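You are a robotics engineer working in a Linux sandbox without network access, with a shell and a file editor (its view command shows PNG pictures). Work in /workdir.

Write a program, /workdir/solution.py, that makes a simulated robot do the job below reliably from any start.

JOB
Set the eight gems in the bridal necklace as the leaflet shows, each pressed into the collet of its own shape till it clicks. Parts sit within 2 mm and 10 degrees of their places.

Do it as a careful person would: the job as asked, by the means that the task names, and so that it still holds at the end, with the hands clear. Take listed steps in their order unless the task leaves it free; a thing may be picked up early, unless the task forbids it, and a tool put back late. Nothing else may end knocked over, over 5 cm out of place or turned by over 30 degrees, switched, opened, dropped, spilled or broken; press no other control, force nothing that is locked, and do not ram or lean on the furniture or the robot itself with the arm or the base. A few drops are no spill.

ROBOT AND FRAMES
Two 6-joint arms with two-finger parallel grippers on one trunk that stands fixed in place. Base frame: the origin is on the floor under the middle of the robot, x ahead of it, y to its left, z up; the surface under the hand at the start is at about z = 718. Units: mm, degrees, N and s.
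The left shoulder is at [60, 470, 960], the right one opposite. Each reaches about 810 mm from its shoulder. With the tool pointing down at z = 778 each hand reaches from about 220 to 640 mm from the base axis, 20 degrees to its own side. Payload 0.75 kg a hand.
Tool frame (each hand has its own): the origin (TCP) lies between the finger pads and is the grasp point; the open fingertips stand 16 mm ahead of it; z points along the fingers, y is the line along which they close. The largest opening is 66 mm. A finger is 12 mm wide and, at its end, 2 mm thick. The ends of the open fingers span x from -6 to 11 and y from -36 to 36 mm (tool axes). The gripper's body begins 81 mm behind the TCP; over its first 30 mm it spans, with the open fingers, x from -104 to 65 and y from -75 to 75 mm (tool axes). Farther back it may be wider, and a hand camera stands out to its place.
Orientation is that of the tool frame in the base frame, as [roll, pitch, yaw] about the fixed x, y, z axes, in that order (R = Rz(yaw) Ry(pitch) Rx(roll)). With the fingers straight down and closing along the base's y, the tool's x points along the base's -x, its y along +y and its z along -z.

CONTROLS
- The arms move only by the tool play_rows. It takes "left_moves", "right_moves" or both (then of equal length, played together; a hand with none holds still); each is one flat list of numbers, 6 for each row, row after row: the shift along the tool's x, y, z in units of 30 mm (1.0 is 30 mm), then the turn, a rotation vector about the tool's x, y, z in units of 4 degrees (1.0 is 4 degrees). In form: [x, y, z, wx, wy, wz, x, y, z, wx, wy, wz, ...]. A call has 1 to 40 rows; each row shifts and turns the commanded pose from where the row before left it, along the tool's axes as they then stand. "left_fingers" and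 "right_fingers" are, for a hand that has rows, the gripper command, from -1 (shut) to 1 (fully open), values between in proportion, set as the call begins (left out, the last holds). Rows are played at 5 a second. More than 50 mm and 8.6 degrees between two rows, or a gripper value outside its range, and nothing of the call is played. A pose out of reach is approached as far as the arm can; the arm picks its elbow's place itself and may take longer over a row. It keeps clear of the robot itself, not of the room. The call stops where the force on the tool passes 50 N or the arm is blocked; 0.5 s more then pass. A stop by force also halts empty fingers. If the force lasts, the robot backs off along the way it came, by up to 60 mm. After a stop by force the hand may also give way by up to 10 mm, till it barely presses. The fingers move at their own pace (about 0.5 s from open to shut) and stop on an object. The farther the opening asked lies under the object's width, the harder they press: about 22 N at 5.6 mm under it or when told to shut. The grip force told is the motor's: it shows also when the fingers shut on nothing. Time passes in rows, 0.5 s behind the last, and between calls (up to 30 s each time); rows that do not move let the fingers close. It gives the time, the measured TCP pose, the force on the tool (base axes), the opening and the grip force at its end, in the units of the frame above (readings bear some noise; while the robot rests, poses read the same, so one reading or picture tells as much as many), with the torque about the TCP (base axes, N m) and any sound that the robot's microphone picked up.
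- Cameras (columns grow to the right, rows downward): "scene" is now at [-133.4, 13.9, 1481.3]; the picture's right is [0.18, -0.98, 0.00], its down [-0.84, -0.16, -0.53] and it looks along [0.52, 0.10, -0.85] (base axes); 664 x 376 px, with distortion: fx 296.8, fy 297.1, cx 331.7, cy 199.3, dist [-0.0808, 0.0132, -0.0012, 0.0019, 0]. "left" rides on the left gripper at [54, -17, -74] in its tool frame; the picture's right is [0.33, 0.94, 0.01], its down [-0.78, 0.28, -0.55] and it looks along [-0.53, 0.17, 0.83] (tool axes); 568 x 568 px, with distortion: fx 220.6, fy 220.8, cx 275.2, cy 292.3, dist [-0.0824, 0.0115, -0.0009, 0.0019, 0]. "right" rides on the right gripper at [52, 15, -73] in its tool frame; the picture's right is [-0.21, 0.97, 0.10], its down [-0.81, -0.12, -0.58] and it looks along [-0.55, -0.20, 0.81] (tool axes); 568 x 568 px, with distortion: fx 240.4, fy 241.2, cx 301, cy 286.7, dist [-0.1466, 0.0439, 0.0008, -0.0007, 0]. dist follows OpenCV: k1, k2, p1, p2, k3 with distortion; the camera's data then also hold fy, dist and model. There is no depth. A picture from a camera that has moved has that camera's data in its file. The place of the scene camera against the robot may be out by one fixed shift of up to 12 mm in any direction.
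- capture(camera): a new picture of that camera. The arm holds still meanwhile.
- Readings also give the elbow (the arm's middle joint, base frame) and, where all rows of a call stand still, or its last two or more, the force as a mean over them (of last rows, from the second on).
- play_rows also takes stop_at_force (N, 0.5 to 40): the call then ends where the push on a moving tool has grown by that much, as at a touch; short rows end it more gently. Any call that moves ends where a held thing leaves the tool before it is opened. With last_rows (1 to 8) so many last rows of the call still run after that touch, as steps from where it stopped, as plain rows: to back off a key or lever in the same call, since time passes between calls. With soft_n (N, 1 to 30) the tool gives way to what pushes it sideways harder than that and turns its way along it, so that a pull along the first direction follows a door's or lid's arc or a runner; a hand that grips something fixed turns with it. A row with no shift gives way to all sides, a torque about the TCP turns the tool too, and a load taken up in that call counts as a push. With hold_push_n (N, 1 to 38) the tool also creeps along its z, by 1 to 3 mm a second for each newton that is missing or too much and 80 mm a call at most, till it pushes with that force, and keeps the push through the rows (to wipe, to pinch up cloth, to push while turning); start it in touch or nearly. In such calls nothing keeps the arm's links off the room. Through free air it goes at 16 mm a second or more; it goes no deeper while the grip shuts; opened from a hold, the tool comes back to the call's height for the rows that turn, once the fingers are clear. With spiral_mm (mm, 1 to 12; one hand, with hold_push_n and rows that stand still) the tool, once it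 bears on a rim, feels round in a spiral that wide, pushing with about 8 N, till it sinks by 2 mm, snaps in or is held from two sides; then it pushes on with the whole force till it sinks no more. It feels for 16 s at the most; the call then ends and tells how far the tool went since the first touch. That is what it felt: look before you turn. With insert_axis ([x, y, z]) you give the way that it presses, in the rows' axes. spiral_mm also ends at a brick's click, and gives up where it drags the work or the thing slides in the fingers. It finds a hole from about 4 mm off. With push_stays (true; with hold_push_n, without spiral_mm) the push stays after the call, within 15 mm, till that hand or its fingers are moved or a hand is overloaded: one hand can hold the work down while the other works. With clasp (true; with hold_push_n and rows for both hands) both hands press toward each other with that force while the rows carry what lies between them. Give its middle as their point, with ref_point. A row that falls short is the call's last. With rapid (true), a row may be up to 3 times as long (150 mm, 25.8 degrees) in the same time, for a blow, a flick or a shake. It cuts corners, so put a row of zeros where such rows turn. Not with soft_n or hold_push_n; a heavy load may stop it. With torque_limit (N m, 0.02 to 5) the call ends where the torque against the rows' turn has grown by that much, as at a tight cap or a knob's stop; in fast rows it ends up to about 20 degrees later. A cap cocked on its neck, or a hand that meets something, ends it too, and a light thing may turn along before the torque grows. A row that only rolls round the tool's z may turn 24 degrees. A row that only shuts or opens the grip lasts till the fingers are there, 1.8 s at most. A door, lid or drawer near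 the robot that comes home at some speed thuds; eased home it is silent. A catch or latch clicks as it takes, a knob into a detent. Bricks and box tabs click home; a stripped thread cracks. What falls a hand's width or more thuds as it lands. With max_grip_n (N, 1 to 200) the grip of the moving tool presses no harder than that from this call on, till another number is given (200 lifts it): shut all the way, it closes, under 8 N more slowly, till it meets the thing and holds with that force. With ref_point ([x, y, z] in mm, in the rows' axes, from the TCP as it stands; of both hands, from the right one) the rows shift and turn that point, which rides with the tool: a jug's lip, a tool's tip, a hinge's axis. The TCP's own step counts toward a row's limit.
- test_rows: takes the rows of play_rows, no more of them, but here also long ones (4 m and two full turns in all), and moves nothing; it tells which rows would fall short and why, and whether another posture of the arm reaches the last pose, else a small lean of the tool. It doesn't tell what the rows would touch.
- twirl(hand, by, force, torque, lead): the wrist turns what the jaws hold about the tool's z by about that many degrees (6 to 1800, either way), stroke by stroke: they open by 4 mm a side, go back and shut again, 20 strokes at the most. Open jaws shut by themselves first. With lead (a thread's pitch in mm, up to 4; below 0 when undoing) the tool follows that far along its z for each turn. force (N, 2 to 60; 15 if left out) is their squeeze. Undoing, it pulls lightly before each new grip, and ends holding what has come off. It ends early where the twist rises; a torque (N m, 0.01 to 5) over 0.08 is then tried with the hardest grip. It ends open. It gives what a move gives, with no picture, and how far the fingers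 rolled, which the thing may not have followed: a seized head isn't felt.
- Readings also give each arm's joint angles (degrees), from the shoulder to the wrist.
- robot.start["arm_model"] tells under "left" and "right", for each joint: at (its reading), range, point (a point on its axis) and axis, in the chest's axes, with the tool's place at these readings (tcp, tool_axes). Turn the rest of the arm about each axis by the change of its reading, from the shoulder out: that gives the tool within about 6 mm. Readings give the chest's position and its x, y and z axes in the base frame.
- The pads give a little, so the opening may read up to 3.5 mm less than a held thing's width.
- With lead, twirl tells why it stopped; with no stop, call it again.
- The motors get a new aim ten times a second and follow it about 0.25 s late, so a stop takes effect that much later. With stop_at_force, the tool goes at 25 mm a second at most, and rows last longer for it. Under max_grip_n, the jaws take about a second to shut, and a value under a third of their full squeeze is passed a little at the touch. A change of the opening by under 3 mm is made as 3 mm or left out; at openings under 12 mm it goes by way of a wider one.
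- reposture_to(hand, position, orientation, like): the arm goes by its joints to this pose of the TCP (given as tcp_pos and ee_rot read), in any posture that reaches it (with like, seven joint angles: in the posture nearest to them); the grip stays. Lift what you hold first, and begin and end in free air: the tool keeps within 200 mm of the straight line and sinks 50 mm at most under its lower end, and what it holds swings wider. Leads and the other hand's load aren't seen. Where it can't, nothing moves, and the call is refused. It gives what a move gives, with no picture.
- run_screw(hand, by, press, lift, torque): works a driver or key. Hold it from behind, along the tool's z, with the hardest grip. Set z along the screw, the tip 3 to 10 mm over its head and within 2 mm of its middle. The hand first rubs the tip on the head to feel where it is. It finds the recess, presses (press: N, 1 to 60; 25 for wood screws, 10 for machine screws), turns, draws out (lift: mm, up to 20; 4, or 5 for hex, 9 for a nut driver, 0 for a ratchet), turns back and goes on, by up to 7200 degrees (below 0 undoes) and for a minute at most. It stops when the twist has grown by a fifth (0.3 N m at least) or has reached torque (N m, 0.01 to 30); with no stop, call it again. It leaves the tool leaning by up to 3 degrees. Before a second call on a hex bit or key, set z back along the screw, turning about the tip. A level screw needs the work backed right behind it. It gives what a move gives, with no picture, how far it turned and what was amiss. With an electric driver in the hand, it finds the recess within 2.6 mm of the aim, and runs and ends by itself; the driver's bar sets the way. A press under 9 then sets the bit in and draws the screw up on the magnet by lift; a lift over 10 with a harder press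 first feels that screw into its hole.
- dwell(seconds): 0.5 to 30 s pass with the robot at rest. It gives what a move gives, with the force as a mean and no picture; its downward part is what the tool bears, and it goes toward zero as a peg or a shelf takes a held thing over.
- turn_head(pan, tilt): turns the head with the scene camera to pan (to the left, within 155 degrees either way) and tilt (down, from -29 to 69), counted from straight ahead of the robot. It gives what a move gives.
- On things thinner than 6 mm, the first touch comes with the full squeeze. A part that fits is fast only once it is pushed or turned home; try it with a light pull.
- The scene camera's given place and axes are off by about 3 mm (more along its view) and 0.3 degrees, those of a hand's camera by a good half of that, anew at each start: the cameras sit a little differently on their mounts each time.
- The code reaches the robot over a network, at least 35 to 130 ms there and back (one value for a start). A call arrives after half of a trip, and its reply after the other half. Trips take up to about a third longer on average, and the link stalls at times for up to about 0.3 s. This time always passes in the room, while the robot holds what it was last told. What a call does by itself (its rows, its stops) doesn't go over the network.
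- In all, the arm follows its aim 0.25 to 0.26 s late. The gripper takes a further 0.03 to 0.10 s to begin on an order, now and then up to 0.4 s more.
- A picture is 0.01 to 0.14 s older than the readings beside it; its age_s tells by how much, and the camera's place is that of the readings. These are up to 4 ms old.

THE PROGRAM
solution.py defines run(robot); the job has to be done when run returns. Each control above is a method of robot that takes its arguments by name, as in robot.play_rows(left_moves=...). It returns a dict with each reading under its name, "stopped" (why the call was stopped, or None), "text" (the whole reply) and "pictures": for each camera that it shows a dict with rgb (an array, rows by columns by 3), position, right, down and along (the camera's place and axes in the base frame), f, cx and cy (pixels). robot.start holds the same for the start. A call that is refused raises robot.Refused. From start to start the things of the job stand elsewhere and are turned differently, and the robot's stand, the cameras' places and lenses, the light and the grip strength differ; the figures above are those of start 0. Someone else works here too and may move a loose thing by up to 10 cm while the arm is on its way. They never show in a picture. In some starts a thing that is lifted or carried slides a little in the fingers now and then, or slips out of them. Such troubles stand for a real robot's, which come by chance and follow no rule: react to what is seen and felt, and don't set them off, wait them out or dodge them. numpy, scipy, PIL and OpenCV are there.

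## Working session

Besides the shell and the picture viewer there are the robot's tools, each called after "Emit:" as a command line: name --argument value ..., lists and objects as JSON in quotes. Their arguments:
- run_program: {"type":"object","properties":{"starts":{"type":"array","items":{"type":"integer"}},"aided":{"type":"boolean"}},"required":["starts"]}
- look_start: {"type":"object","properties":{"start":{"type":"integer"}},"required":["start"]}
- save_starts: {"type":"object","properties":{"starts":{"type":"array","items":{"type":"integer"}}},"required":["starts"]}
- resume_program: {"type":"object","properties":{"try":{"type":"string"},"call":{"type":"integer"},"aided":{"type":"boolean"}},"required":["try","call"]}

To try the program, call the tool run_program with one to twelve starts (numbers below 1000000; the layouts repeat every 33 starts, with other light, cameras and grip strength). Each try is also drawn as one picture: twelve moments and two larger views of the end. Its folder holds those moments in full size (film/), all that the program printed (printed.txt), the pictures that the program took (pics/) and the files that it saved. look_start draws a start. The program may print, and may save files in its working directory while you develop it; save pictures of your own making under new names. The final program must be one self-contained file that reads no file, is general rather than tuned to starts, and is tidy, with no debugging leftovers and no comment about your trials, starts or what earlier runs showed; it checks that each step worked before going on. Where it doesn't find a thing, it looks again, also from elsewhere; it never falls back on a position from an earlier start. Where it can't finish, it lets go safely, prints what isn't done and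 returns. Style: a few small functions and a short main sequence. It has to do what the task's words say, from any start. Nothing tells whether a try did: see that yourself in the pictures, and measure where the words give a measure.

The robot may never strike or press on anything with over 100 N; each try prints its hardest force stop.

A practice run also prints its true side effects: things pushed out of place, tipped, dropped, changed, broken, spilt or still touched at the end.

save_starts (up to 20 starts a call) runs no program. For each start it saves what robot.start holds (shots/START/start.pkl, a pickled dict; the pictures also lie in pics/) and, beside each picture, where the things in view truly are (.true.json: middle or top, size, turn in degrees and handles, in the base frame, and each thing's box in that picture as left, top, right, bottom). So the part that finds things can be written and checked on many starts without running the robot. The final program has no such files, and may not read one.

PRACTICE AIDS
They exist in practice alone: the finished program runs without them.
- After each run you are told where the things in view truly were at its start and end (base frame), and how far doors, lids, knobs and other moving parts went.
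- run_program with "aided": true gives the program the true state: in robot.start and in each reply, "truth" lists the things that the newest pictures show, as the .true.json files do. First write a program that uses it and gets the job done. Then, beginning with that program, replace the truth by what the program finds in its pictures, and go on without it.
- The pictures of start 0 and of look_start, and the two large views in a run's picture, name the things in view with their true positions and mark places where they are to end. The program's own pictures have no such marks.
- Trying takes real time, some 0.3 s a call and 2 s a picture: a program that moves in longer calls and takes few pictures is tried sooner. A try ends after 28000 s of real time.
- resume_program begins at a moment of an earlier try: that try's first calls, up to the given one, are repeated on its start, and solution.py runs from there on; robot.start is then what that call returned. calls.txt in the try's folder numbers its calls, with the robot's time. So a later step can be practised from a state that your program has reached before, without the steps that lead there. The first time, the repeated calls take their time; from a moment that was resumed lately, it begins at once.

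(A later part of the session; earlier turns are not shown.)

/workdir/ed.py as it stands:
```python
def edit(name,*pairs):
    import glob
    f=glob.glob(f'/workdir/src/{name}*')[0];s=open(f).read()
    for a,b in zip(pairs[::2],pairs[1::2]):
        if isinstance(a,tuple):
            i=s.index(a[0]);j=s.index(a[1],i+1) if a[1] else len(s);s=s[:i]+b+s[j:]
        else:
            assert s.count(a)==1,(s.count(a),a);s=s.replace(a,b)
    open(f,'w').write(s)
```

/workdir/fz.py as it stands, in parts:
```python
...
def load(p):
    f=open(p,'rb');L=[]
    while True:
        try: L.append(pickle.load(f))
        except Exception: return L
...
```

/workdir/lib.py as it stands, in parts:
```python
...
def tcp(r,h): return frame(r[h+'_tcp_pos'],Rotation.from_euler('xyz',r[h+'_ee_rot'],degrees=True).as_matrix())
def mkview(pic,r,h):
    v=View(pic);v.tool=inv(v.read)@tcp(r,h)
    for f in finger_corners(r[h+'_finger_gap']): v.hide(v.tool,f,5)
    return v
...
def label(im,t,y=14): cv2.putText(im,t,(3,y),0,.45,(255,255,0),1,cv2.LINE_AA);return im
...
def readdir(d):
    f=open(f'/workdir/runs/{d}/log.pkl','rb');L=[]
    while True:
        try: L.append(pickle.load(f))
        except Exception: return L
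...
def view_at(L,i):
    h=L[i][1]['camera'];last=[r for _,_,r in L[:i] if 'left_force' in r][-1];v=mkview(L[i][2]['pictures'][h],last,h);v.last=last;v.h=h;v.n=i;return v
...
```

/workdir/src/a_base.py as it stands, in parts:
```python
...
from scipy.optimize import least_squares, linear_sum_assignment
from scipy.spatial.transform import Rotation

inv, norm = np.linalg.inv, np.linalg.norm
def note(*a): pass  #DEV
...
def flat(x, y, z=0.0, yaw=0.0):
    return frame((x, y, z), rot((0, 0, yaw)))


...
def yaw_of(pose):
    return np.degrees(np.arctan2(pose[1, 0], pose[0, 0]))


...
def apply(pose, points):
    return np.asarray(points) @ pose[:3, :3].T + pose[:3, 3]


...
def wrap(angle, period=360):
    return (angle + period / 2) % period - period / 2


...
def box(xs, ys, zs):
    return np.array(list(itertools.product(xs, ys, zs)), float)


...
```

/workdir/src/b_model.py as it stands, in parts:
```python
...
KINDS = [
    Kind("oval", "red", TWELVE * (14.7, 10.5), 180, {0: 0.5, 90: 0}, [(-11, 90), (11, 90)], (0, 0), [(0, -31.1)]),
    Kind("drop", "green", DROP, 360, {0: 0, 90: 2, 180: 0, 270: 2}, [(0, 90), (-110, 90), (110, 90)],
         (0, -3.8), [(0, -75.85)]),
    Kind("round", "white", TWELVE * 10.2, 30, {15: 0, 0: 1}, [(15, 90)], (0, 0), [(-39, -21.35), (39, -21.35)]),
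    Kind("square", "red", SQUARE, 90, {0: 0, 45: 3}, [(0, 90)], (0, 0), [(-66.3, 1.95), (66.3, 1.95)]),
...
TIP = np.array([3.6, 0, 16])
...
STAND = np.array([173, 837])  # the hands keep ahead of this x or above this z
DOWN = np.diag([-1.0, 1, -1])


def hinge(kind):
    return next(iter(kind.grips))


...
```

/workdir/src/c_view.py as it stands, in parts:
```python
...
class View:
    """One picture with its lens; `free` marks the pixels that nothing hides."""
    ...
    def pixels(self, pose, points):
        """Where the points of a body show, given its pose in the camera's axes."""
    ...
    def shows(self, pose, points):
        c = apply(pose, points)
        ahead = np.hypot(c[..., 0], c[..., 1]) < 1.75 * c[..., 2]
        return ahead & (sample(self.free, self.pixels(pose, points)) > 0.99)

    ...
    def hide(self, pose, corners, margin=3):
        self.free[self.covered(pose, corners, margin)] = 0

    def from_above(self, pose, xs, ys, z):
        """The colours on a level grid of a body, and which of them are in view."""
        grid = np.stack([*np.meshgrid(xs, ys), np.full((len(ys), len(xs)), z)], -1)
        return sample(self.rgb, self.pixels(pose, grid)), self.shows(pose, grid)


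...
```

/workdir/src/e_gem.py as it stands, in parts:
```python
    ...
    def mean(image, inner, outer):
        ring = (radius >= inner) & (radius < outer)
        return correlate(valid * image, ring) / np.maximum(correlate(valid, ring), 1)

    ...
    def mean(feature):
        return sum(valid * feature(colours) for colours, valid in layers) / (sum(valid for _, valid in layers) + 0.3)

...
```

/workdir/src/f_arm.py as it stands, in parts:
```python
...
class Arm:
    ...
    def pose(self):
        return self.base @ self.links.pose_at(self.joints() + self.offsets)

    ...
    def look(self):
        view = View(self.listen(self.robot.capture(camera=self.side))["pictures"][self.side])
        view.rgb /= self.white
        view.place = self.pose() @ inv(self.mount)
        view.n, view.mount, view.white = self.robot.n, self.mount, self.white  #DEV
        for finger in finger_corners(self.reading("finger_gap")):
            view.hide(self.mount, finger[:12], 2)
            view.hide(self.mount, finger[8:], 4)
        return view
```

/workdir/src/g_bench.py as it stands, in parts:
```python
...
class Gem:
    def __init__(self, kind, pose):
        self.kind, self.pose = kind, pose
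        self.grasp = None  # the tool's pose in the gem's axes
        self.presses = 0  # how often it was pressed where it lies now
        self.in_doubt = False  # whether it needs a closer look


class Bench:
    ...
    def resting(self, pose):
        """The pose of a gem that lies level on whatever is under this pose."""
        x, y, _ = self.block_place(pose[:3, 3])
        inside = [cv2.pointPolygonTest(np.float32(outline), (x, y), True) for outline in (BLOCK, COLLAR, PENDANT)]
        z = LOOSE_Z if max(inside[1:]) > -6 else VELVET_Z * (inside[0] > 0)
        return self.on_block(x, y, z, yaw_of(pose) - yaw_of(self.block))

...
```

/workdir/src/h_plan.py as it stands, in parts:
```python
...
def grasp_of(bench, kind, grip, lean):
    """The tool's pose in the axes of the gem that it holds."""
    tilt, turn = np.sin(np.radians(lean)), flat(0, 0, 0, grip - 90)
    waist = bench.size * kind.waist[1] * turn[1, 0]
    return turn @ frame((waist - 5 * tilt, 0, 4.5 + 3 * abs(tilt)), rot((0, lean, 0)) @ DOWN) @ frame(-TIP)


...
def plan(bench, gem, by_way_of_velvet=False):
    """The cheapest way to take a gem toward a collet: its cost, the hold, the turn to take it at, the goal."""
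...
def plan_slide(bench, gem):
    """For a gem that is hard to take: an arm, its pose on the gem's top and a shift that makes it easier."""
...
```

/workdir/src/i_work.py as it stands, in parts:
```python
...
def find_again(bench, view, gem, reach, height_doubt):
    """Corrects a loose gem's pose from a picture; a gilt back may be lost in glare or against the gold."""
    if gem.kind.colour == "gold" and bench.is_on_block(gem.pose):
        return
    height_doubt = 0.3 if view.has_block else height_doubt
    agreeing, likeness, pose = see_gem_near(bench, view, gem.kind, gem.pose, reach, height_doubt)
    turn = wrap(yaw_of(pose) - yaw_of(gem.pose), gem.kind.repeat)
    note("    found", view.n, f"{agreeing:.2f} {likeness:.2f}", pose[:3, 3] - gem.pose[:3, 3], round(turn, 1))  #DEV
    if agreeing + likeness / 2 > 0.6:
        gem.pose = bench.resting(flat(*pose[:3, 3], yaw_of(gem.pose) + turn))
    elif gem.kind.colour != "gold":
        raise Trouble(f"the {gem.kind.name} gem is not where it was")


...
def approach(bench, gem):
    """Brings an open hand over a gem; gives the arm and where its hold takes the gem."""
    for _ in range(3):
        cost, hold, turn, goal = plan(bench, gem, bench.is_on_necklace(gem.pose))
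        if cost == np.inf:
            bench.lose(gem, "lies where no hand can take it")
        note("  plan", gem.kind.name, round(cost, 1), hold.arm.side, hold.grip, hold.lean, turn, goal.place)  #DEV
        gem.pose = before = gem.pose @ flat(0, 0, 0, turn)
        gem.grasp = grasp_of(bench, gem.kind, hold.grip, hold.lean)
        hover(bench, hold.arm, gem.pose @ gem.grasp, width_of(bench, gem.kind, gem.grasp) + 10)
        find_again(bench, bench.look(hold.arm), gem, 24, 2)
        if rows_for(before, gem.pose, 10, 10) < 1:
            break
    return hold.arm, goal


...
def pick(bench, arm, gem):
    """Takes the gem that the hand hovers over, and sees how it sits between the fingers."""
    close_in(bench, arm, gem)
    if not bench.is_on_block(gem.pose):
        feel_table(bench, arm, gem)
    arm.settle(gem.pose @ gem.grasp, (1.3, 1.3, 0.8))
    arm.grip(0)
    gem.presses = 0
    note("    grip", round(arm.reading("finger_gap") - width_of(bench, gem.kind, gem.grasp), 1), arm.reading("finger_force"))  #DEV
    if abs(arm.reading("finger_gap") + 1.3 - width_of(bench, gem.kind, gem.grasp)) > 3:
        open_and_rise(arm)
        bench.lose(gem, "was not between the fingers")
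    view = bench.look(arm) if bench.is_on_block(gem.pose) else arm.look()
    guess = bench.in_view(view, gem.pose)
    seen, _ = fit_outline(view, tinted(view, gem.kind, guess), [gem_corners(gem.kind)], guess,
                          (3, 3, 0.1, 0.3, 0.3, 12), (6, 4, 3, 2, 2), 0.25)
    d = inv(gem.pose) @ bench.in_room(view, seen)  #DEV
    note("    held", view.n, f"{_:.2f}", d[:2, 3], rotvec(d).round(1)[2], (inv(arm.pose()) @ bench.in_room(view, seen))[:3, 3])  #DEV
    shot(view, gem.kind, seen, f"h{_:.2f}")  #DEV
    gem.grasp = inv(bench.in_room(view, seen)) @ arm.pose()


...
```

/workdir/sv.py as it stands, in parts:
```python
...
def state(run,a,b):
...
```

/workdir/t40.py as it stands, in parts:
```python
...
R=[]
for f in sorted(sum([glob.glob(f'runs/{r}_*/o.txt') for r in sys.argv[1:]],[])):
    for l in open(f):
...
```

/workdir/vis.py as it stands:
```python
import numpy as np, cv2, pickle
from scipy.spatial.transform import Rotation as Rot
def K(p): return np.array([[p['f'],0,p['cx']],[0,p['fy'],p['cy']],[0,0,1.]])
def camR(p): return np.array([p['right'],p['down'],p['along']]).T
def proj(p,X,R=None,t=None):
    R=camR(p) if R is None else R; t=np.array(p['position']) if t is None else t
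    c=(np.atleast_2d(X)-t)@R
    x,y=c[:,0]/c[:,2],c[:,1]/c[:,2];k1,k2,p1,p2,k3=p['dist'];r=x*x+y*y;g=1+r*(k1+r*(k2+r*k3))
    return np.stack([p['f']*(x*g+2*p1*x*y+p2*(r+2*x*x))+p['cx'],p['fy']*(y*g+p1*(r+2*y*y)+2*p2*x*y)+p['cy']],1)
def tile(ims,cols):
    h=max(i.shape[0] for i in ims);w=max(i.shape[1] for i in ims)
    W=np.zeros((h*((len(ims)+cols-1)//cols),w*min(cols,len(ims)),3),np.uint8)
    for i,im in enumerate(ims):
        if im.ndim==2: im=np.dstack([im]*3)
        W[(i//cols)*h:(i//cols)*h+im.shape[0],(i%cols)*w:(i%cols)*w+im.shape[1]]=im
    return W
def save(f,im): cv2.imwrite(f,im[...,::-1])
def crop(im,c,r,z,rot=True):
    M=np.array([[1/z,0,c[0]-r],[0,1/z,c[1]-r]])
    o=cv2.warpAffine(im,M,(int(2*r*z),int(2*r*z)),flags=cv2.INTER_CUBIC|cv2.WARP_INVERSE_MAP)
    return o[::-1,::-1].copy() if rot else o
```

Emit:
run_program --starts '[1001,2002,3017,4003,5024,6010,7013,8012,9008,10001]'

```text
start 1001: the program ran to its end; ended at 728 s after 407 calls; force stops 0; side effects: none; picture: runs/032_start1001/film.png
truly, at the start (base frame, mm): oval gem middle [523.0, 35.0, 727.0], turned -6.0 degrees; drop gem middle [440.0, -368.0, 727.0], turned -1.0 degrees; round gem middle [391.0, 174.0, 727.0], turned 48.0 degrees; round gem middle [276.0, -376.0, 727.0], turned 150.0 degrees; square gem middle [271.0, 55.0, 727.0], turned 87.0 degrees; square gem middle [389.0, -310.0, 727.0], turned 53.0 degrees; small round gem middle [455.0, 43.0, 727.0], turned -36.0 degrees; small round gem middle [481.0, -360.0, 727.0], turned 167.0 degrees; necklace setting block middle [398.0, -153.0, 736.0], turned -98.0 degrees; scrap tray middle [591.0, 327.0, 735.0], turned -122.0 degrees
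truly, at the end (base frame, mm): oval gem middle [365.0, -149.0, 755.0], turned -98.0 degrees; drop gem middle [321.0, -142.0, 755.0], turned -99.0 degrees; round gem middle [370.0, -189.0, 755.0], turned 145.0 degrees; round gem middle [381.0, -111.0, 755.0], turned 145.0 degrees; square gem middle [389.0, -220.0, 755.0], turned 173.0 degrees; square gem middle [408.0, -87.0, 755.0], turned -8.0 degrees; small round gem middle [440.0, -77.0, 755.0], turned -98.0 degrees; necklace setting block middle [396.0, -153.0, 736.0], turned -98.0 degrees; stained dial middle [488.0, 628.0, 755.0], turned -58.0 degrees; onyx clock case middle [484.0, 625.0, 750.0], turned -58.0 degrees; scrap tray middle [591.0, 327.0, 735.0], turned -122.0 degrees
All eight gems are set.

start 2002: the program ran to its end; ended at 535 s after 287 calls; force stops 0; side effects: none; picture: runs/032_start2002/film.png
truly, at the start (base frame, mm): oval gem middle [358.0, 110.0, 728.0], turned -14.0 degrees; drop gem middle [459.0, 136.0, 728.0], turned -80.0 degrees; round gem middle [428.0, 80.0, 728.0], turned 173.0 degrees; round gem middle [307.0, -372.0, 728.0], turned 97.0 degrees; square gem middle [414.0, -289.0, 728.0], turned -121.0 degrees; square gem middle [458.0, -279.0, 728.0], turned -42.0 degrees; small round gem middle [481.0, 86.0, 728.0], turned 89.0 degrees; necklace setting block middle [394.0, -94.0, 738.0], turned -104.0 degrees; leaflet middle [718.0, -277.0, 863.0], turned -105.0 degrees; scrap tray middle [546.0, 364.0, 735.0], turned -144.0 degrees
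truly, at the end (base frame, mm): oval gem middle [361.0, -85.0, 758.0], turned 78.0 degrees; drop gem middle [315.0, -74.0, 758.0], turned -105.0 degrees; round gem middle [381.0, -48.0, 758.0], turned -135.0 degrees; round gem middle [361.0, -128.0, 758.0], turned -103.0 degrees; square gem middle [412.0, -26.0, 758.0], turned 165.0 degrees; square gem middle [378.0, -162.0, 758.0], turned -13.0 degrees; small round gem middle [405.0, -184.0, 758.0], turned -134.0 degrees; small round gem middle [446.0, -19.0, 758.0], turned 17.0 degrees; necklace setting block middle [393.0, -93.0, 738.0], turned -104.0 degrees; scrap tray middle [546.0, 364.0, 735.0], turned -144.0 degrees
All eight gems are set.

start 3017: the program ran to its end; ended at 558 s after 326 calls; force stops 0; side effects: none; picture: runs/032_start3017/film.png
truly, at the start (base frame, mm): drop gem middle [596.0, 38.0, 719.0], turned -160.0 degrees; round gem middle [606.0, -163.0, 719.0], turned -76.0 degrees; square gem middle [413.0, -220.0, 719.0], turned -158.0 degrees; square gem middle [376.0, 190.0, 719.0], turned 131.0 degrees; small round gem middle [570.0, -238.0, 719.0], turned 76.0 degrees; small round gem middle [475.0, 191.0, 719.0], turned 64.0 degrees; necklace setting block middle [451.0, -39.0, 729.0], turned -85.0 degrees; leaflet middle [770.0, -117.0, 844.0], turned -82.0 degrees
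truly, at the end (base frame, mm): oval gem middle [421.0, -44.0, 748.0], turned 95.0 degrees; drop gem middle [374.0, -48.0, 748.0], turned -85.0 degrees; round gem middle [434.0, -84.0, 748.0], turned -54.0 degrees; round gem middle [427.0, -2.0, 748.0], turned -103.0 degrees; square gem middle [461.0, -110.0, 748.0], turned -84.0 degrees; square gem middle [449.0, 29.0, 748.0], turned 6.0 degrees; small round gem middle [494.0, -122.0, 748.0], turned 68.0 degrees; small round gem middle [479.0, 47.0, 748.0], turned 127.0 degrees; scrap tray middle [436.0, 472.0, 725.0], turned -65.0 degrees; stained dial middle [322.0, 715.0, 751.0], turned -51.0 degrees; onyx clock case middle [317.0, 711.0, 745.0], turned -51.0 degrees
All eight gems are set.

start 4003: the program ran to its end; ended at 922 s after 495 calls; force stops 0; side effects: none; picture: runs/032_start4003/film.png
truly, at the start (base frame, mm): oval gem middle [476.0, 176.0, 728.0], turned -148.0 degrees; drop gem middle [536.0, 184.0, 728.0], turned 180.0 degrees; round gem middle [376.0, -198.0, 728.0], turned -11.0 degrees; round gem middle [434.0, -335.0, 728.0], turned 81.0 degrees; square gem middle [331.0, 94.0, 728.0], turned 33.0 degrees; square gem middle [661.0, -95.0, 728.0], turned -178.0 degrees; small round gem middle [522.0, -249.0, 728.0], turned 17.0 degrees; necklace setting block middle [496.0, -46.0, 738.0], turned -78.0 degrees
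truly, at the end (base frame, mm): oval gem middle [473.0, -64.0, 758.0], turned 102.0 degrees; drop gem middle [426.0, -74.0, 758.0], turned -77.0 degrees; round gem middle [474.0, -21.0, 758.0], turned 42.0 degrees; round gem middle [492.0, -102.0, 758.0], turned 135.0 degrees; square gem middle [492.0, 13.0, 758.0], turned -76.0 degrees; square gem middle [523.0, -125.0, 758.0], turned 101.0 degrees; small round gem middle [557.0, -133.0, 758.0], turned 99.0 degrees; small round gem middle [519.0, 35.0, 758.0], turned 45.0 degrees; scrap tray middle [425.0, 465.0, 734.0], turned -64.0 degrees; knurled dome nut middle [344.0, 678.0, 789.0], turned -78.0 degrees; minute hand middle [364.0, 683.0, 778.0], turned -78.0 degrees; knurled ring nut middle [344.0, 678.0, 760.0], turned -78.0 degrees; stained dial middle [344.0, 678.0, 760.0], turned -78.0 degrees; onyx clock case middle [337.0, 677.0, 755.0], turned -78.0 degrees
All eight gems are set.

start 5024: the program ran to its end; ended at 946 s after 496 calls; force stops 0; side effects: none; picture: runs/032_start5024/film.png
truly, at the start (base frame, mm): oval gem middle [397.0, 42.0, 736.0], turned -57.0 degrees; drop gem middle [573.0, 128.0, 736.0], turned -125.0 degrees; round gem middle [480.0, -247.0, 736.0], turned -14.0 degrees; round gem middle [587.0, -301.0, 736.0], turned 23.0 degrees; square gem middle [414.0, -154.0, 736.0], turned 32.0 degrees; square gem middle [610.0, 194.0, 736.0], turned -3.0 degrees; small round gem middle [578.0, -226.0, 736.0], turned -157.0 degrees; small round gem middle [651.0, 158.0, 736.0], turned 133.0 degrees; necklace setting block middle [576.0, -41.0, 745.0], turned -82.0 degrees
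truly, at the end (base frame, mm): oval gem middle [545.0, -46.0, 764.0], turned -80.0 degrees; drop gem middle [499.0, -53.0, 764.0], turned -82.0 degrees; round gem middle [549.0, -6.0, 764.0], turned -53.0 degrees; round gem middle [560.0, -84.0, 764.0], turned 98.0 degrees; square gem middle [588.0, -108.0, 764.0], turned -82.0 degrees; square gem middle [568.0, 25.0, 764.0], turned 9.0 degrees; small round gem middle [620.0, -118.0, 764.0], turned 163.0 degrees; small round gem middle [596.0, 44.0, 764.0], turned 68.0 degrees; scrap tray middle [597.0, 411.0, 743.0], turned -81.0 degrees
All eight gems are set.

start 6010: the program ran to its end; ended at 578 s after 331 calls; force stops 0; side effects: none; picture: runs/032_start6010/film.png
truly, at the start (base frame, mm): oval gem middle [294.0, 245.0, 729.0], turned 151.0 degrees; drop gem middle [443.0, 213.0, 729.0], turned -98.0 degrees; round gem middle [562.0, 256.0, 729.0], turned 32.0 degrees; round gem middle [631.0, 46.0, 729.0], turned 107.0 degrees; square gem middle [498.0, -225.0, 729.0], turned -47.0 degrees; square gem middle [575.0, 179.0, 729.0], turned 31.0 degrees; small round gem middle [530.0, -141.0, 729.0], turned 88.0 degrees; necklace setting block middle [451.0, 64.0, 739.0], turned -81.0 degrees; scrap tray middle [449.0, 525.0, 737.0], turned -121.0 degrees
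truly, at the end (base frame, mm): oval gem middle [430.0, 55.0, 757.0], turned 99.0 degrees; drop gem middle [387.0, 46.0, 757.0], turned -78.0 degrees; round gem middle [432.0, 95.0, 757.0], turned 134.0 degrees; round gem middle [447.0, 19.0, 757.0], turned 176.0 degrees; square gem middle [475.0, -3.0, 757.0], turned 99.0 degrees; square gem middle [449.0, 126.0, 757.0], turned -171.0 degrees; small round gem middle [476.0, 145.0, 757.0], turned 102.0 degrees; small round gem middle [507.0, -11.0, 757.0], turned 68.0 degrees; scrap tray middle [449.0, 525.0, 737.0], turned -121.0 degrees; necklace setting block middle [460.0, 61.0, 739.0], turned -79.0 degrees
All eight gems are set.

start 7013: the program ran to its end; ended at 610 s after 318 calls; force stops 0; side effects: none; picture: runs/032_start7013/film.png
truly, at the start (base frame, mm): oval gem middle [320.0, 179.0, 719.0], turned -119.0 degrees; drop gem middle [436.0, -329.0, 719.0], turned 4.0 degrees; round gem middle [306.0, 270.0, 719.0], turned 159.0 degrees; round gem middle [197.0, 163.0, 719.0], turned -126.0 degrees; square gem middle [399.0, -296.0, 719.0], turned -97.0 degrees; square gem middle [189.0, 292.0, 719.0], turned 152.0 degrees; small round gem middle [594.0, -132.0, 719.0], turned 119.0 degrees; small round gem middle [491.0, -211.0, 719.0], turned -152.0 degrees; necklace setting block middle [423.0, 25.0, 729.0], turned -57.0 degrees; scrap tray middle [243.0, 492.0, 728.0], turned -100.0 degrees; leaflet middle [755.0, 131.0, 836.0], turned -56.0 degrees
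truly, at the end (base frame, mm): oval gem middle [401.0, 6.0, 747.0], turned 124.0 degrees; drop gem middle [365.0, -18.0, 747.0], turned -57.0 degrees; round gem middle [388.0, 43.0, 747.0], turned 34.0 degrees; round gem middle [430.0, -20.0, 747.0], turned 33.0 degrees; small round gem middle [491.0, -211.0, 719.0], turned -152.0 degrees; scrap tray middle [243.0, 492.0, 728.0], turned -100.0 degrees
Stopped: no square gem is to be seen. Not set: square, small round, small round

start 8012: the program ran to its end; ended at 817 s after 440 calls; force stops 0; side effects: none; picture: runs/032_start8012/film.png
truly, at the start (base frame, mm): oval gem middle [588.0, -205.0, 721.0], turned -77.0 degrees; drop gem middle [550.0, 157.0, 721.0], turned -131.0 degrees; round gem middle [426.0, 105.0, 721.0], turned 90.0 degrees; round gem middle [640.0, 247.0, 721.0], turned 0.0 degrees; square gem middle [333.0, -266.0, 721.0], turned 83.0 degrees; square gem middle [509.0, 181.0, 721.0], turned -148.0 degrees; small round gem middle [484.0, -262.0, 721.0], turned -83.0 degrees; small round gem middle [411.0, -257.0, 721.0], turned 60.0 degrees; necklace setting block middle [518.0, -28.0, 731.0], turned -122.0 degrees; leaflet middle [776.0, -157.0, 853.0], turned -123.0 degrees
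truly, at the end (base frame, mm): oval gem middle [498.0, -9.0, 751.0], turned -122.0 degrees; drop gem middle [458.0, 16.0, 751.0], turned -122.0 degrees; round gem middle [485.0, -49.0, 751.0], turned -6.0 degrees; round gem middle [529.0, 20.0, 751.0], turned -92.0 degrees; square gem middle [565.0, 32.0, 751.0], turned -33.0 degrees; small round gem middle [600.0, 27.0, 751.0], turned 47.0 degrees
All eight gems are set.

start 9008: the program ran to its end; ended at 631 s after 352 calls; force stops 0; side effects: none; picture: runs/032_start9008/film.png
truly, at the start (base frame, mm): oval gem middle [567.0, -195.0, 730.0], turned -127.0 degrees; drop gem middle [387.0, 134.0, 730.0], turned -42.0 degrees; round gem middle [556.0, -264.0, 730.0], turned -89.0 degrees; round gem middle [454.0, -266.0, 730.0], turned 172.0 degrees; square gem middle [523.0, -236.0, 730.0], turned -125.0 degrees; square gem middle [424.0, 190.0, 730.0], turned -95.0 degrees; small round gem middle [295.0, 146.0, 730.0], turned -68.0 degrees; necklace setting block middle [466.0, -61.0, 739.0], turned -39.0 degrees
truly, at the end (base frame, mm): oval gem middle [450.0, -83.0, 757.0], turned 140.0 degrees; drop gem middle [424.0, -115.0, 757.0], turned -38.0 degrees; round gem middle [427.0, -53.0, 757.0], turned -158.0 degrees; round gem middle [484.0, -98.0, 757.0], turned 52.0 degrees; square gem middle [421.0, -20.0, 757.0], turned -130.0 degrees; square gem middle [518.0, -97.0, 757.0], turned -128.0 degrees; small round gem middle [545.0, -83.0, 757.0], turned -95.0 degrees; small round gem middle [428.0, 10.0, 757.0], turned 50.0 degrees; scrap tray middle [503.0, 415.0, 738.0], turned -53.0 degrees; stained dial middle [448.0, 668.0, 761.0], turned -69.0 degrees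; onyx clock case middle [442.0, 666.0, 756.0], turned -69.0 degrees; necklace setting block middle [468.0, -60.0, 739.0], turned -38.0 degrees
All eight gems are set.

start 10001: the program ran to its end; ended at 800 s after 443 calls; force stops 0; side effects: none; picture: runs/032_start10001/film.png
truly, at the start (base frame, mm): oval gem middle [426.0, -324.0, 725.0], turned 20.0 degrees; drop gem middle [306.0, 126.0, 725.0], turned -65.0 degrees; round gem middle [550.0, -156.0, 725.0], turned -164.0 degrees; round gem middle [419.0, -380.0, 725.0], turned -84.0 degrees; square gem middle [500.0, 12.0, 725.0], turned 45.0 degrees; square gem middle [451.0, 72.0, 725.0], turned -131.0 degrees; small round gem middle [267.0, 76.0, 725.0], turned 88.0 degrees; small round gem middle [395.0, 166.0, 725.0], turned 175.0 degrees; necklace setting block middle [364.0, -81.0, 733.0], turned -87.0 degrees; leaflet middle [741.0, -117.0, 855.0], turned -86.0 degrees
truly, at the end (base frame, mm): oval gem middle [339.0, -82.0, 751.0], turned -86.0 degrees; drop gem middle [297.0, -85.0, 751.0], turned -88.0 degrees; round gem middle [346.0, -45.0, 751.0], turned -117.0 degrees; round gem middle [351.0, -118.0, 751.0], turned 125.0 degrees; square gem middle [374.0, -142.0, 751.0], turned 95.0 degrees; square gem middle [366.0, -18.0, 751.0], turned -176.0 degrees; small round gem middle [403.0, -154.0, 751.0], turned 92.0 degrees; small round gem middle [393.0, -3.0, 751.0], turned -146.0 degrees; scrap tray middle [453.0, 359.0, 733.0], turned -91.0 degrees; necklace setting block middle [368.0, -80.0, 733.0], turned -86.0 degrees; stained dial middle [281.0, 695.0, 755.0], turned -59.0 degrees; onyx clock case middle [276.0, 691.0, 750.0], turned -59.0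 degrees
All eight gems are set.
```

```bash
cd /workdir && export OMP_NUM_THREADS=1; cat > t60.py <<'E'
from lib import *
n=0;D=[]
for d in sorted(sum([glob.glob(f'runs/{r}_*') for r in sys.argv[1:]],[])):
    o=open(d+'/o.txt').read().splitlines();L=readdir(os.path.basename(d))
    def dev(i,name,seat):
        T=L[i][2].get('truth') or [];ov=[t for t in T if t['name']=='oval gem'];dr=[t for t in T if t['name']=='drop gem']
        g=[t for t in T if t['name']==name+' gem' and norm(np.subtract(t['centre'][:2],seat))<22]
        return g[0]['yaw'] if g else None
    by=[(i,t['yaw']) for i,(_,_,r) in enumerate(L) for t in r.get('truth') or [] if 'block' in t['name']]
    for l in o:
        if ' plan ' in l: pl=l
        if ' held ' in l: hd=l
        if ' grip ' in l: gr=l
        if ' down ' in l: dn=l
        if l.startswith('SET') and 'round' in l:
            name=l[4:].rsplit(' ',2)[0];i=int(dn.split()[1]);e=int(l.split()[-2]);p=apply(tcp(view_at(L,i).last,L[i][1]['camera']),TIP)[:2]
            b=lambda j:min(by,key=lambda x:abs(x[0]-j))[1]
            A=[wrap(y-b(j),30) for j in range(i,i-9,-1) if L[j][0]=='capture' and (y:=dev(j,name,p)) is not None];Z=[wrap(y-b(j),30) for j in range(e,len(L)) if L[j][0]=='capture' and (y:=dev(j,name,p)) is not None]
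            g=re.search(r'(left|right) (\S+) (\S+)',pl);D.append((int(g[2]),A[0] if A else np.nan,Z[0] if Z else np.nan))
            if np.nanmax(np.abs([0,*D[-1][1:]]))>5: print(d[5:],name[:2],g[0],'down',i,A,'end',Z[:1],gr.split()[1],hd.split()[2],re.search(r'\] (\S+)',hd)[1],dn.split()[-2:])
D=np.array(D);print(len(D),(D[:,0]==0).sum(),np.nanstd(D[:,1:],0))
E
python t60.py 026 029 030 031; ls runs/032_start7013/pics | tail -4; cat runs/032_start7013/pics/$(ls runs/032_start7013/pics | grep json | tail -1) | cut -c1-400
```

```text
029_start214 sm right 15 0 down 386 [-8.0, -8.0, -8.0] end [-6.0] -0.8 0.45 5.2 ['0', 'False']
030_start221 sm left 15 -7 down 317 [-14.0, -14.0] end [-14.0] -0.7 0.91 -5.1 ['0', 'False']
121 4 [2.23 2.35]
355_right.json
355_right.png
357_right.json
357_right.png
{"position": [271.9, -51.1, 997.7], "right": [0.2117, 0.9771, -0.0176], "down": [0.7592, -0.1532, 0.6326], "along": [0.6154, -0.1473, -0.7743], "f": 214.0, "cx": 277.2, "cy": 284.0, "fy": 214.4, "dist": [-0.1481, 0.0256, 0.0015, 0.0002, 0], "model": "radial", "age_s": 0.124}
```

```bash
cd /workdir && export OMP_NUM_THREADS=1; cat > endv.py <<'E'
from lib import *
# endv.py 0NN [starts]: the necklace in the last frame of each film
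ims=[]
for d in sorted(glob.glob(f'runs/{sys.argv[1]}_*')):
    s=d.split('start')[1]
    if sys.argv[2:] and s not in sys.argv[2:]: continue
    F=sorted(glob.glob(d+'/film/*.png'))
    if not F: continue
    im=cv2.imread(F[-1])[...,::-1].copy();f=np.float32(im)
    g=cv2.GaussianBlur(np.maximum(f[...,1]-np.maximum(f[...,0],f[...,2])-8,0),(0,0),9);r=cv2.GaussianBlur(np.maximum(f[...,0]-f[...,1]-40,0),(0,0),9)
    k=cv2.GaussianBlur(np.float32(f.max(-1)<70),(0,0),12);sc=g*r*k;sc[:235]=0;y,x=np.unravel_index(sc.argmax(),sc.shape)
    ims.append(label(cv2.resize(cv2.getRectSubPix(im,(84,64),(float(x),float(y))),None,fx=3,fy=3,interpolation=cv2.INTER_CUBIC),s))
save('pics/m1.png',tile(ims,5))
E
python endv.py 032
```

```text
(no output)
```

View /workdir/pics/m1.png

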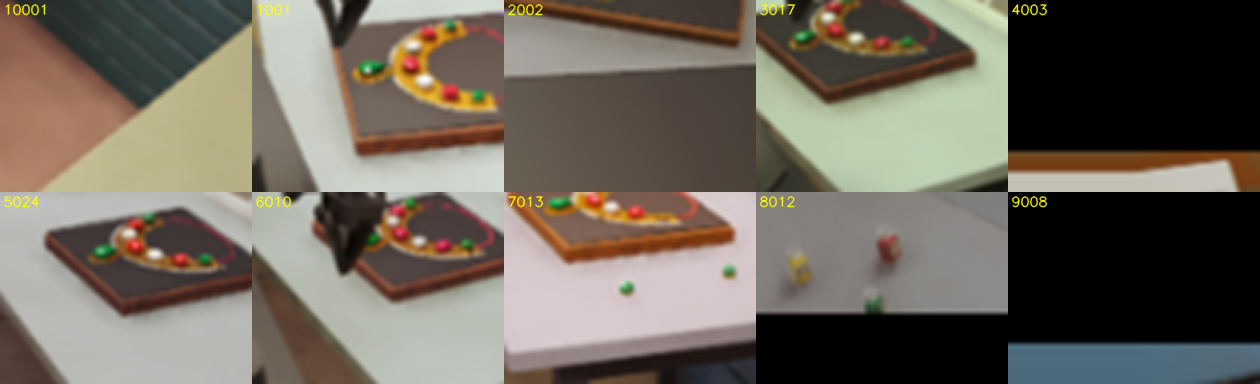

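```bash
cd /workdir && export OMP_NUM_THREADS=1; cat > uz.py <<'E'
from lib import *
# uz.py RUN a-b x,y,z : pictures of an unaided try, a point marked
def pic(f):
    j=json.load(open(f));j['rgb']=cv2.imread(f[:-4]+'png')[...,::-1].copy();return j
if __name__=='__main__':
  ims=[]
  for run,ns,p in zip(*[iter(sys.argv[1:])]*3):
    a,b=map(int,ns.split('-'));p=np.array(eval(p),float)
    for f in sorted(glob.glob(f'runs/*{run}/pics/*.json')):
        n=int(os.path.basename(f).split('_')[0])
        if a<=n<=b and 'true' not in f:
            j=pic(f);v=View(j);P=inv(v.read)
            if v.shows(P,p[None])[0]:
                c=v.pixels(P,p[None])[0];im=cv2.circle(j['rgb'],tuple(int(x) for x in c),25,(0,255,255),2)[::-1,::-1]
                ims.append(label(cv2.resize(im,(250,250),interpolation=cv2.INTER_AREA),str(n)))
  print(len(ims));save('pics/m1.png',tile(ims[-10:],5))
E
python uz.py 032_start7013 0-400 189,292,719; python - <<'E'
import cv2,glob,numpy as np
a=cv2.imread('/workdir/pics/m1.png');b=np.hstack([cv2.imread(sorted(glob.glob(f'/workdir/runs/032_start{s}/film/*'))[-1]) for s in (8012,7013)])
a=np.pad(a,((0,0),(0,1280-a.shape[1]),(0,0)));cv2.imwrite('/workdir/pics/m1.png',np.vstack([a,b]))
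E
```

```text
33
```

View /workdir/pics/m1.png

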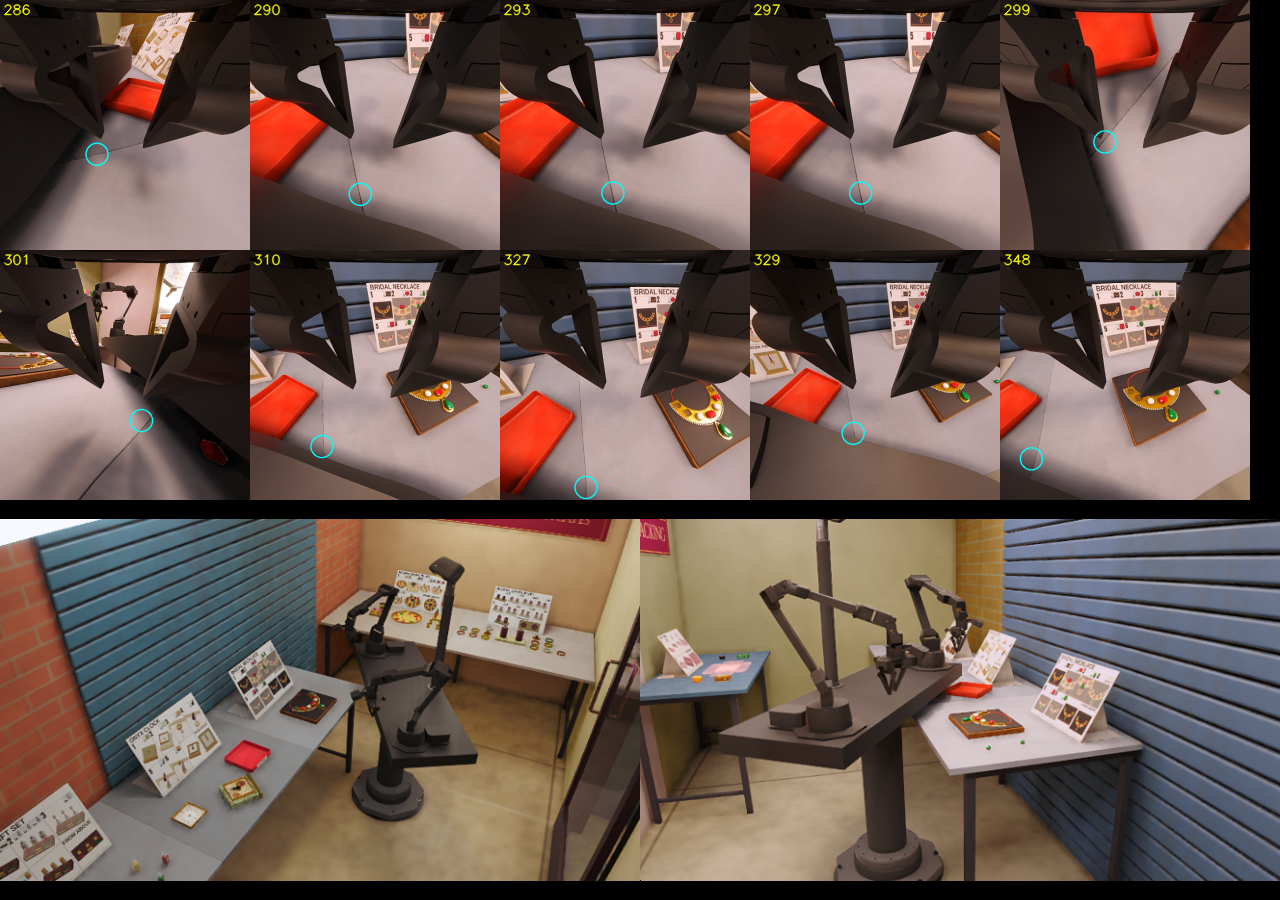

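```bash
cd /workdir && export OMP_NUM_THREADS=1; cat > t61.py <<'E'
from uz import *
ims=[];p=np.array([170,300,719.])
for f in sorted(glob.glob('runs/032_start7013/pics/*.json')):
    n=int(os.path.basename(f).split('_')[0])
    if 'true' in f or n>301: continue
    j=pic(f);v=View(j);P=inv(v.read)
    if v.shows(P,p[None])[0] and 'left' in f:
        c,ok=v.from_above(P@flat(*p,-90),np.arange(-125,125,1.6),np.arange(125,-125,-1.6),0);ims.append(label(np.uint8(np.clip(16*np.sqrt(c),0,255)*ok[...,None]).copy(),str(n)))
ims=ims[-22:]
for f in sorted(glob.glob('runs/032_start8012/pics/*.png'))[-5::4]: ims.append(label(cv2.resize(cv2.imread(f)[::-1,::-1,::-1][130:,65:-65],ims[0].shape[:2],interpolation=cv2.INTER_AREA),'8012'))
save('pics/m1.png',tile(ims,8))
E
python t61.py
```

```text
(no output)
```

View /workdir/pics/m1.png

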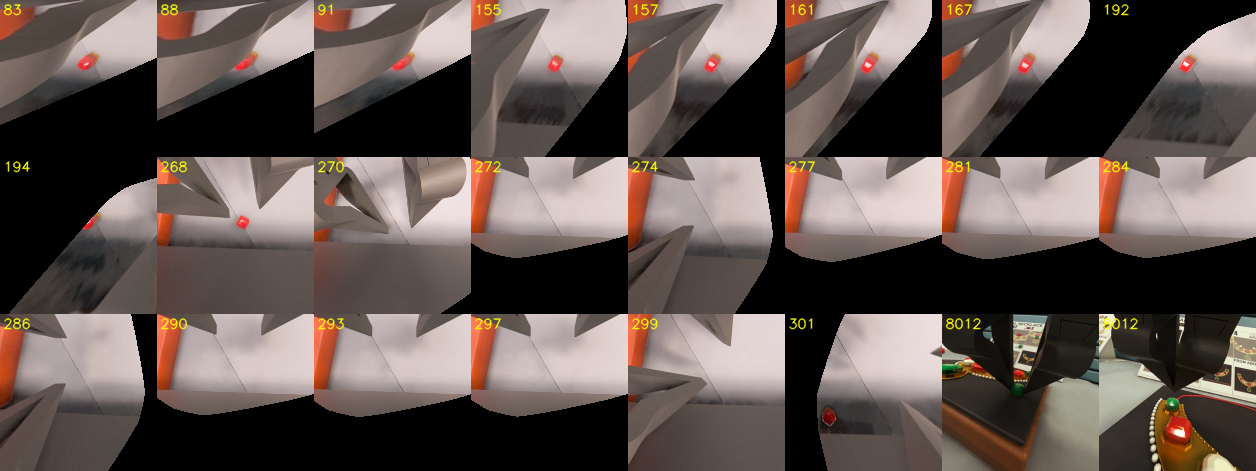

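```bash
cd /workdir && export OMP_NUM_THREADS=1; cat > t62.py <<'E'
from uz import *
for n,x in ((301,104),(299,158),(268,154),(155,80)):
    c=np.array(pic(f'runs/032_start7013/pics/{n}_left.json')['position']);print(n,c,'z at x=173:',round(719+(c[2]-719)*(173-x)/(c[0]-x)))
for run,a,b in (('030_start221',296,318),('029_start214',366,387)):
    L=readdir(run);o=open(f'runs/{run}/o.txt').read()
    for i in range(a,b):
        n,k,r=L[i]
        if n=='capture':
            h=k['camera'];l=view_at(L,i).last;P=tcp(l,h);p=apply(P,TIP);m=re.search(rf'(found|held) {i} .*',o)
            print(i,l[h+'_finger_gap'],*[(round(wrap(t['yaw']-np.degrees(np.arctan2(P[1,1],P[0,1]))-15,30)),t['yaw'],t['tilt']) for t in r['truth'] if t['name']=='small round gem' and norm(t['centre'][:2]-p[:2])<30],m and re.sub(r'\[.*?\]','',m[0]))
E
python t62.py; python - <<'E'
import glob,re
for d in sorted(glob.glob('/workdir/runs/03[01]_*'))[:12]:
    out=[]
    for l in open(d+'/o.txt'):
        if ' plan ' in l: m=re.search(r'plan (..).* (l|r)\w+ (\d+)',l)
        if ' grip ' in l: out.append((m[2],m[1]+m[3]*(m[1] in 'rosm' and m[3]=='0'),l.split()[1]))
    print(d[-3:],*[f'{a}{b}{c}' for a,b,c in sorted(out)])
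E
```

```text
301 [251.6 372.9 818.2] z at x=173: 765
299 [238.8 290.6 870.2] z at x=173: 747
268 [239.8 278.6 867.9] z at x=173: 752
155 [318.3 210.7 851.5] z at x=173: 771
297 25.0 (-8, 33.0, 0) found 297 0.88 0.93  -6.9
301 24.4 (-1, 33.0, 0) found 301 0.83 0.93  -10.8
306 14.6 (10, 33.0, 0) held 306 0.91  -5.1 
308 14.6 (8, 91.0, 1) None
312 14.6 (9, 92.0, 0) None
317 14.6 (8, 91.0, 0) None
366 26.0 (5, 75.0, 0) found 366 0.84 0.94  -6.4
368 26.0 (11, 75.0, 0) found 368 0.75 0.86  5.3
372 25.2 (6, 75.0, 0) found 372 0.66 0.80  5.2
378 15.4 (1, 75.0, 0) held 378 0.45  5.2 
380 15.4 (1, -73.0, 1) None
382 15.4 (1, -73.0, 0) None
386 15.4 (1, -73.0, 0) None
204 ldr-1.2 lsm-0.7 lsm-0.7 lsq-0.7 rov-0.8 rro-0.7 rro-0.7 rsq-0.7
210 lov-1.1 lro-0.6 lro-0.6 lsm-0.8 lsq-0.8 rdr-1.3 rro-0.6 rsm-0.8 rsq-0.8 rsq-0.8
213 ldr-1.5 lov-1.3 lro-0.9 lro-0.9 lro-0.9 lsm-0.9 lsm-1.1 lsq-1.0 lsq-1.0 rdr-1.5 rsq-1.0
220 ldr-1.5 lro-0.6 lsm-1.0 rdr-1.5 rov-1.3 rro-0.6 rro-0.6 rsm-1.0 rsq-1.0 rsq-1.0
221 ldr-1.2 lov-0.9 lro-0.6 lsm-0.7 lsm-0.7 lsq-0.7 rro-0.5 rsq-0.7
222 lro-0.9 lsq-1.1 lsq-1.1 rdr-1.7 rdr-1.7 rov-1.3 rro-0.9 rsm-0.9 rsm-0.9 rsq-1.1
223 ldr-1.1 lro-0.8 lsm-0.8 lsm-0.8 lsq-0.5 lsq-0.5 rov-1.2 rov-1.2 rro-0.8 rsm-0.8 rsq-0.5 rsq-0.5
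224 ldr-1.4 ldr-1.4 lro-1.0 lro-1.0 lsm0-1.2 lsq-0.9 lsq-0.9 rov-1.3 rsm-0.9 rsm-0.9 rsq-0.9 rsq-0.9
205 lov-1.5 lsm-0.8 lsm-0.8 lsq-0.9 lsq-0.9 rdr-1.4 rro-0.8 rro-0.8 rsm-0.8 rsq-0.9
212 ldr-1.5 lov-1.5 lsm-1.1 lsq-1.0 rro-1.0 rro-1.0 rro-1.0 rro-1.0 rsm-1.1 rsq-1.0
215 lov-1.1 lro-0.7 lro-0.7 lro-0.7 lsm-0.7 lsq-0.7 lsq-0.8 rdr-1.4 rsm-0.7 rsm-0.7 rsm-0.7 rsq-0.7
225 ldr-1.4 lro-0.8 lsm-0.9 lsq-0.8 rdr-1.4 rov-1.3 rro-0.8 rsm-0.9 rsq-0.8
```

```bash
cd /workdir && export OMP_NUM_THREADS=1; cat > t63.py <<'E'
from sv import *
R=[]
for d in sorted(sum([glob.glob(f'runs/{r}_*') for r in sys.argv[1:]],[])):
    if d[5:] in ('029_start204','029_start213','029_start210'): continue
    o=open(d+'/o.txt').read().splitlines();L=readdir(os.path.basename(d));seq=[]
    by=[t['yaw'] for _,_,r in L[:12] for t in r.get('truth') or [] if 'block' in t['name']][0];off=by-float(re.search(r'block \[(.*?)\]',o[0])[1].split()[3])
    for l in o:
        if ' plan ' in l: seq=[];name=re.search(r'plan ([a-z ]+) ',l)[1];held=None
        if ' found ' in l: seq.append((float(l.split()[2]),float(l.split()[-1])))
        if ' held ' in l: seq.append((float(l.split()[2]),float(re.search(r'\] (\S+)',l)[1])));held=int(l.split()[1])
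        if ' down ' in l and 'round' in name and held:
            i=next(j for j in range(held+1,len(L)) if L[j][0]=='capture');i=next(j for j in range(i+1,len(L)) if L[j][0]=='capture');held=None
            p=apply(tcp(view_at(L,i).last,L[i][1]['camera']),TIP)[:2];T=L[i][2]['truth'];g=[t for t in T if t['name']==name+' gem' and norm(t['centre'][:2]-p)<22 and t['tilt']<3]
            b=min([(abs(j-i),t['yaw']) for j,(_,_,r) in enumerate(L) for t in r.get('truth') or [] if 'block' in t['name']])[1]
            if g and len(seq)>=3:
                e=-wrap(g[0]['yaw']-b,30);c=np.cumsum([s[1] for s in seq]);E=wrap(c-c[-1]+e,30);R.append((name,np.r_[[E[0]]*(4-len(E)),E][-4:]))
pickle.dump(R,open('yaws.pkl','wb'))
for name in ('round','small round'):
    E=np.array([e for n,e in R if n==name]);print(name,len(E),np.sqrt((E**2).mean(0)),(abs(E)>7).sum(0));print(E[abs(E).max(1)>7].round().astype(int).tolist())
    for w in ((1,1,1,1),(1,2,2,1),(1,2,3,0)):
        m=np.angle(np.exp(1j*np.radians(12*E))@w,deg=True)/12;print(w,np.sqrt((m**2).mean()).round(2),np.sort(abs(m))[-3:])
E
python t63.py 026 029 030 031
```

```text
Traceback (most recent call last):
  File "/workdir/t63.py", line 10, in <module>
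    if ' held ' in l: seq.append((float(l.split()[2]),float(re.search(r'\] (\S+)',l)[1])));held=int(l.split()[1])
                                  ~~~~~^^^^^^^^^^^^^^
ValueError: could not convert string to float: 'the'
```

```bash
cd /workdir && export OMP_NUM_THREADS=1; sed -i "s/if ' held ' in l/if '   held ' in l/;s/if ' down ' in l/if '  down ' in l/" t63.py; python t63.py 026 029 030 031
```

```text
round 68 [2.45 2.2  1.32 1.67] [1 2 0 1]
[[13, 10, 1, 1], [2, 1, -5, -8], [3, -8, 0, 1]]
(1, 1, 1, 1) 1.26 [2.45 2.58 5.94]
(1, 2, 2, 1) 1.23 [2.34 2.55 5.73]
(1, 2, 3, 0) 1.26 [2.2  2.88 5.68]
small round 80 [4.64 3.47 3.4  3.56] [11  5  5  5]
[[5, 2, -15, 13], [12, 2, 2, 2], [-11, -11, -14, -14], [-9, -9, 2, 0], [-4, -4, 9, 10], [-8, 0, 2, 3], [-8, -2, 3, 8], [-7, -3, 1, 0], [7, 0, -11, 14], [-7, -4, 1, 1], [-7, 0, 0, 0], [12, -4, -7, -5], [0, -8, 2, 0], [3, -7, 1, 1], [-12, -12, 3, 2], [-10, 5, 0, -1]]
(1, 1, 1, 1) 2.77 [ 8.93 11.6  12.5 ]
(1, 2, 2, 1) 2.61 [ 8.85  9.27 12.5 ]
(1, 2, 3, 0) 2.54 [ 6.84  9.5  12.5 ]
```

```bash
cd /workdir && export OMP_NUM_THREADS=1; cat > e.py <<'E'
from ed import edit
edit('a_','from scipy.spatial.transform import Rotation\n','from scipy.spatial.transform import Rotation\nfrom scipy.stats import circmean\n')
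edit('b_','DOWN = np.diag','STAND_EDGE = [box((100, STAND[0]), (y, y + 80), (770, STAND[1])) for y in range(-560, 560, 80)]\nDOWN = np.diag',
 'def hinge(kind):','def is_round(kind):\n    return kind.repeat == 30\n\n\ndef hinge(kind):')
edit('f_','''            view.hide(self.mount, finger[8:], 4)
''','''            view.hide(self.mount, finger[8:], 4)
        for piece in [piece for piece in STAND_EDGE if view.shows(inv(view.read), piece).any()]:
            view.hide(inv(view.read), piece, 0)
''')
edit('g_','        self.presses = 0','        self.yaws = []  # as seen since the hand came over it\n        self.presses = 0')
edit('i_',('    turn = wrap(yaw_of(pose) - yaw_of(gem.pose), gem.kind.repeat)','    elif gem.kind.colour != "gold"'),
'''    note("    found", view.n, f"{agreeing:.2f} {likeness:.2f}", pose[:3, 3] - gem.pose[:3, 3], round(wrap(yaw_of(pose) - yaw_of(gem.pose), gem.kind.repeat), 1))  #DEV
    if agreeing + likeness / 2 > 0.6:
        gem.yaws.append(yaw_of(pose))
        yaw = circmean(gem.yaws, gem.kind.repeat) if is_round(gem.kind) else yaw_of(pose)  # its facets hardly show
        turn = wrap(yaw - yaw_of(gem.pose), gem.kind.repeat)
        gem.pose = bench.resting(flat(*pose[:3, 3], yaw_of(gem.pose) + turn))
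''',
 '''        gem.grasp = grasp_of(bench, gem.kind, hold.grip, hold.lean)
''','''        gem.grasp, gem.yaws = grasp_of(bench, gem.kind, hold.grip, hold.lean), []
''',
 '(3, 3, 0.1, 0.3, 0.3, 12), (6','(3, 3, 0.1, 0.3, 0.3, 2 if is_round(gem.kind) else 12), (6')
E
python e.py; cat > t64.py <<'E'
from uz import *
ims=[]
for n in (155,268,272,274,299,301,310,329,348,161):
    j=pic(f'runs/032_start7013/pics/{n}_left.json');view=View(j)
    for piece in [piece for piece in STAND_EDGE if view.shows(inv(view.read), piece).any()]: view.hide(inv(view.read), piece, 0)
    im=j['rgb'];im[view.free==0,1]+=60;ims.append(label(cv2.resize(im[::-1,::-1],(200,200),interpolation=cv2.INTER_AREA),str(n)))
save('pics/m1.png',tile(ims,5))
from sv import state
B,V,T=state('031_start215',40,41)
for y in (350,200):
  for x in (180,165,150,135):
    g=Gem(KINDS[3],flat(x,y,B.block[2,3],152));B.loose=[g];c,h,t,go=plan(B,g);print((x,y),round(c,1),h.lean,plan_slide(B,g) is not None,end='; ')
E
python t64.py
```

```text
(180, 350) 15.2 38 False; (165, 350) 28.5 44 True; (150, 350) inf -50 False; (135, 350) inf -50 False; (180, 200) 15.2 38 False; (165, 200) 24.4 -46 True; (150, 200) inf -50 True; (135, 200) inf -50 True; 
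```

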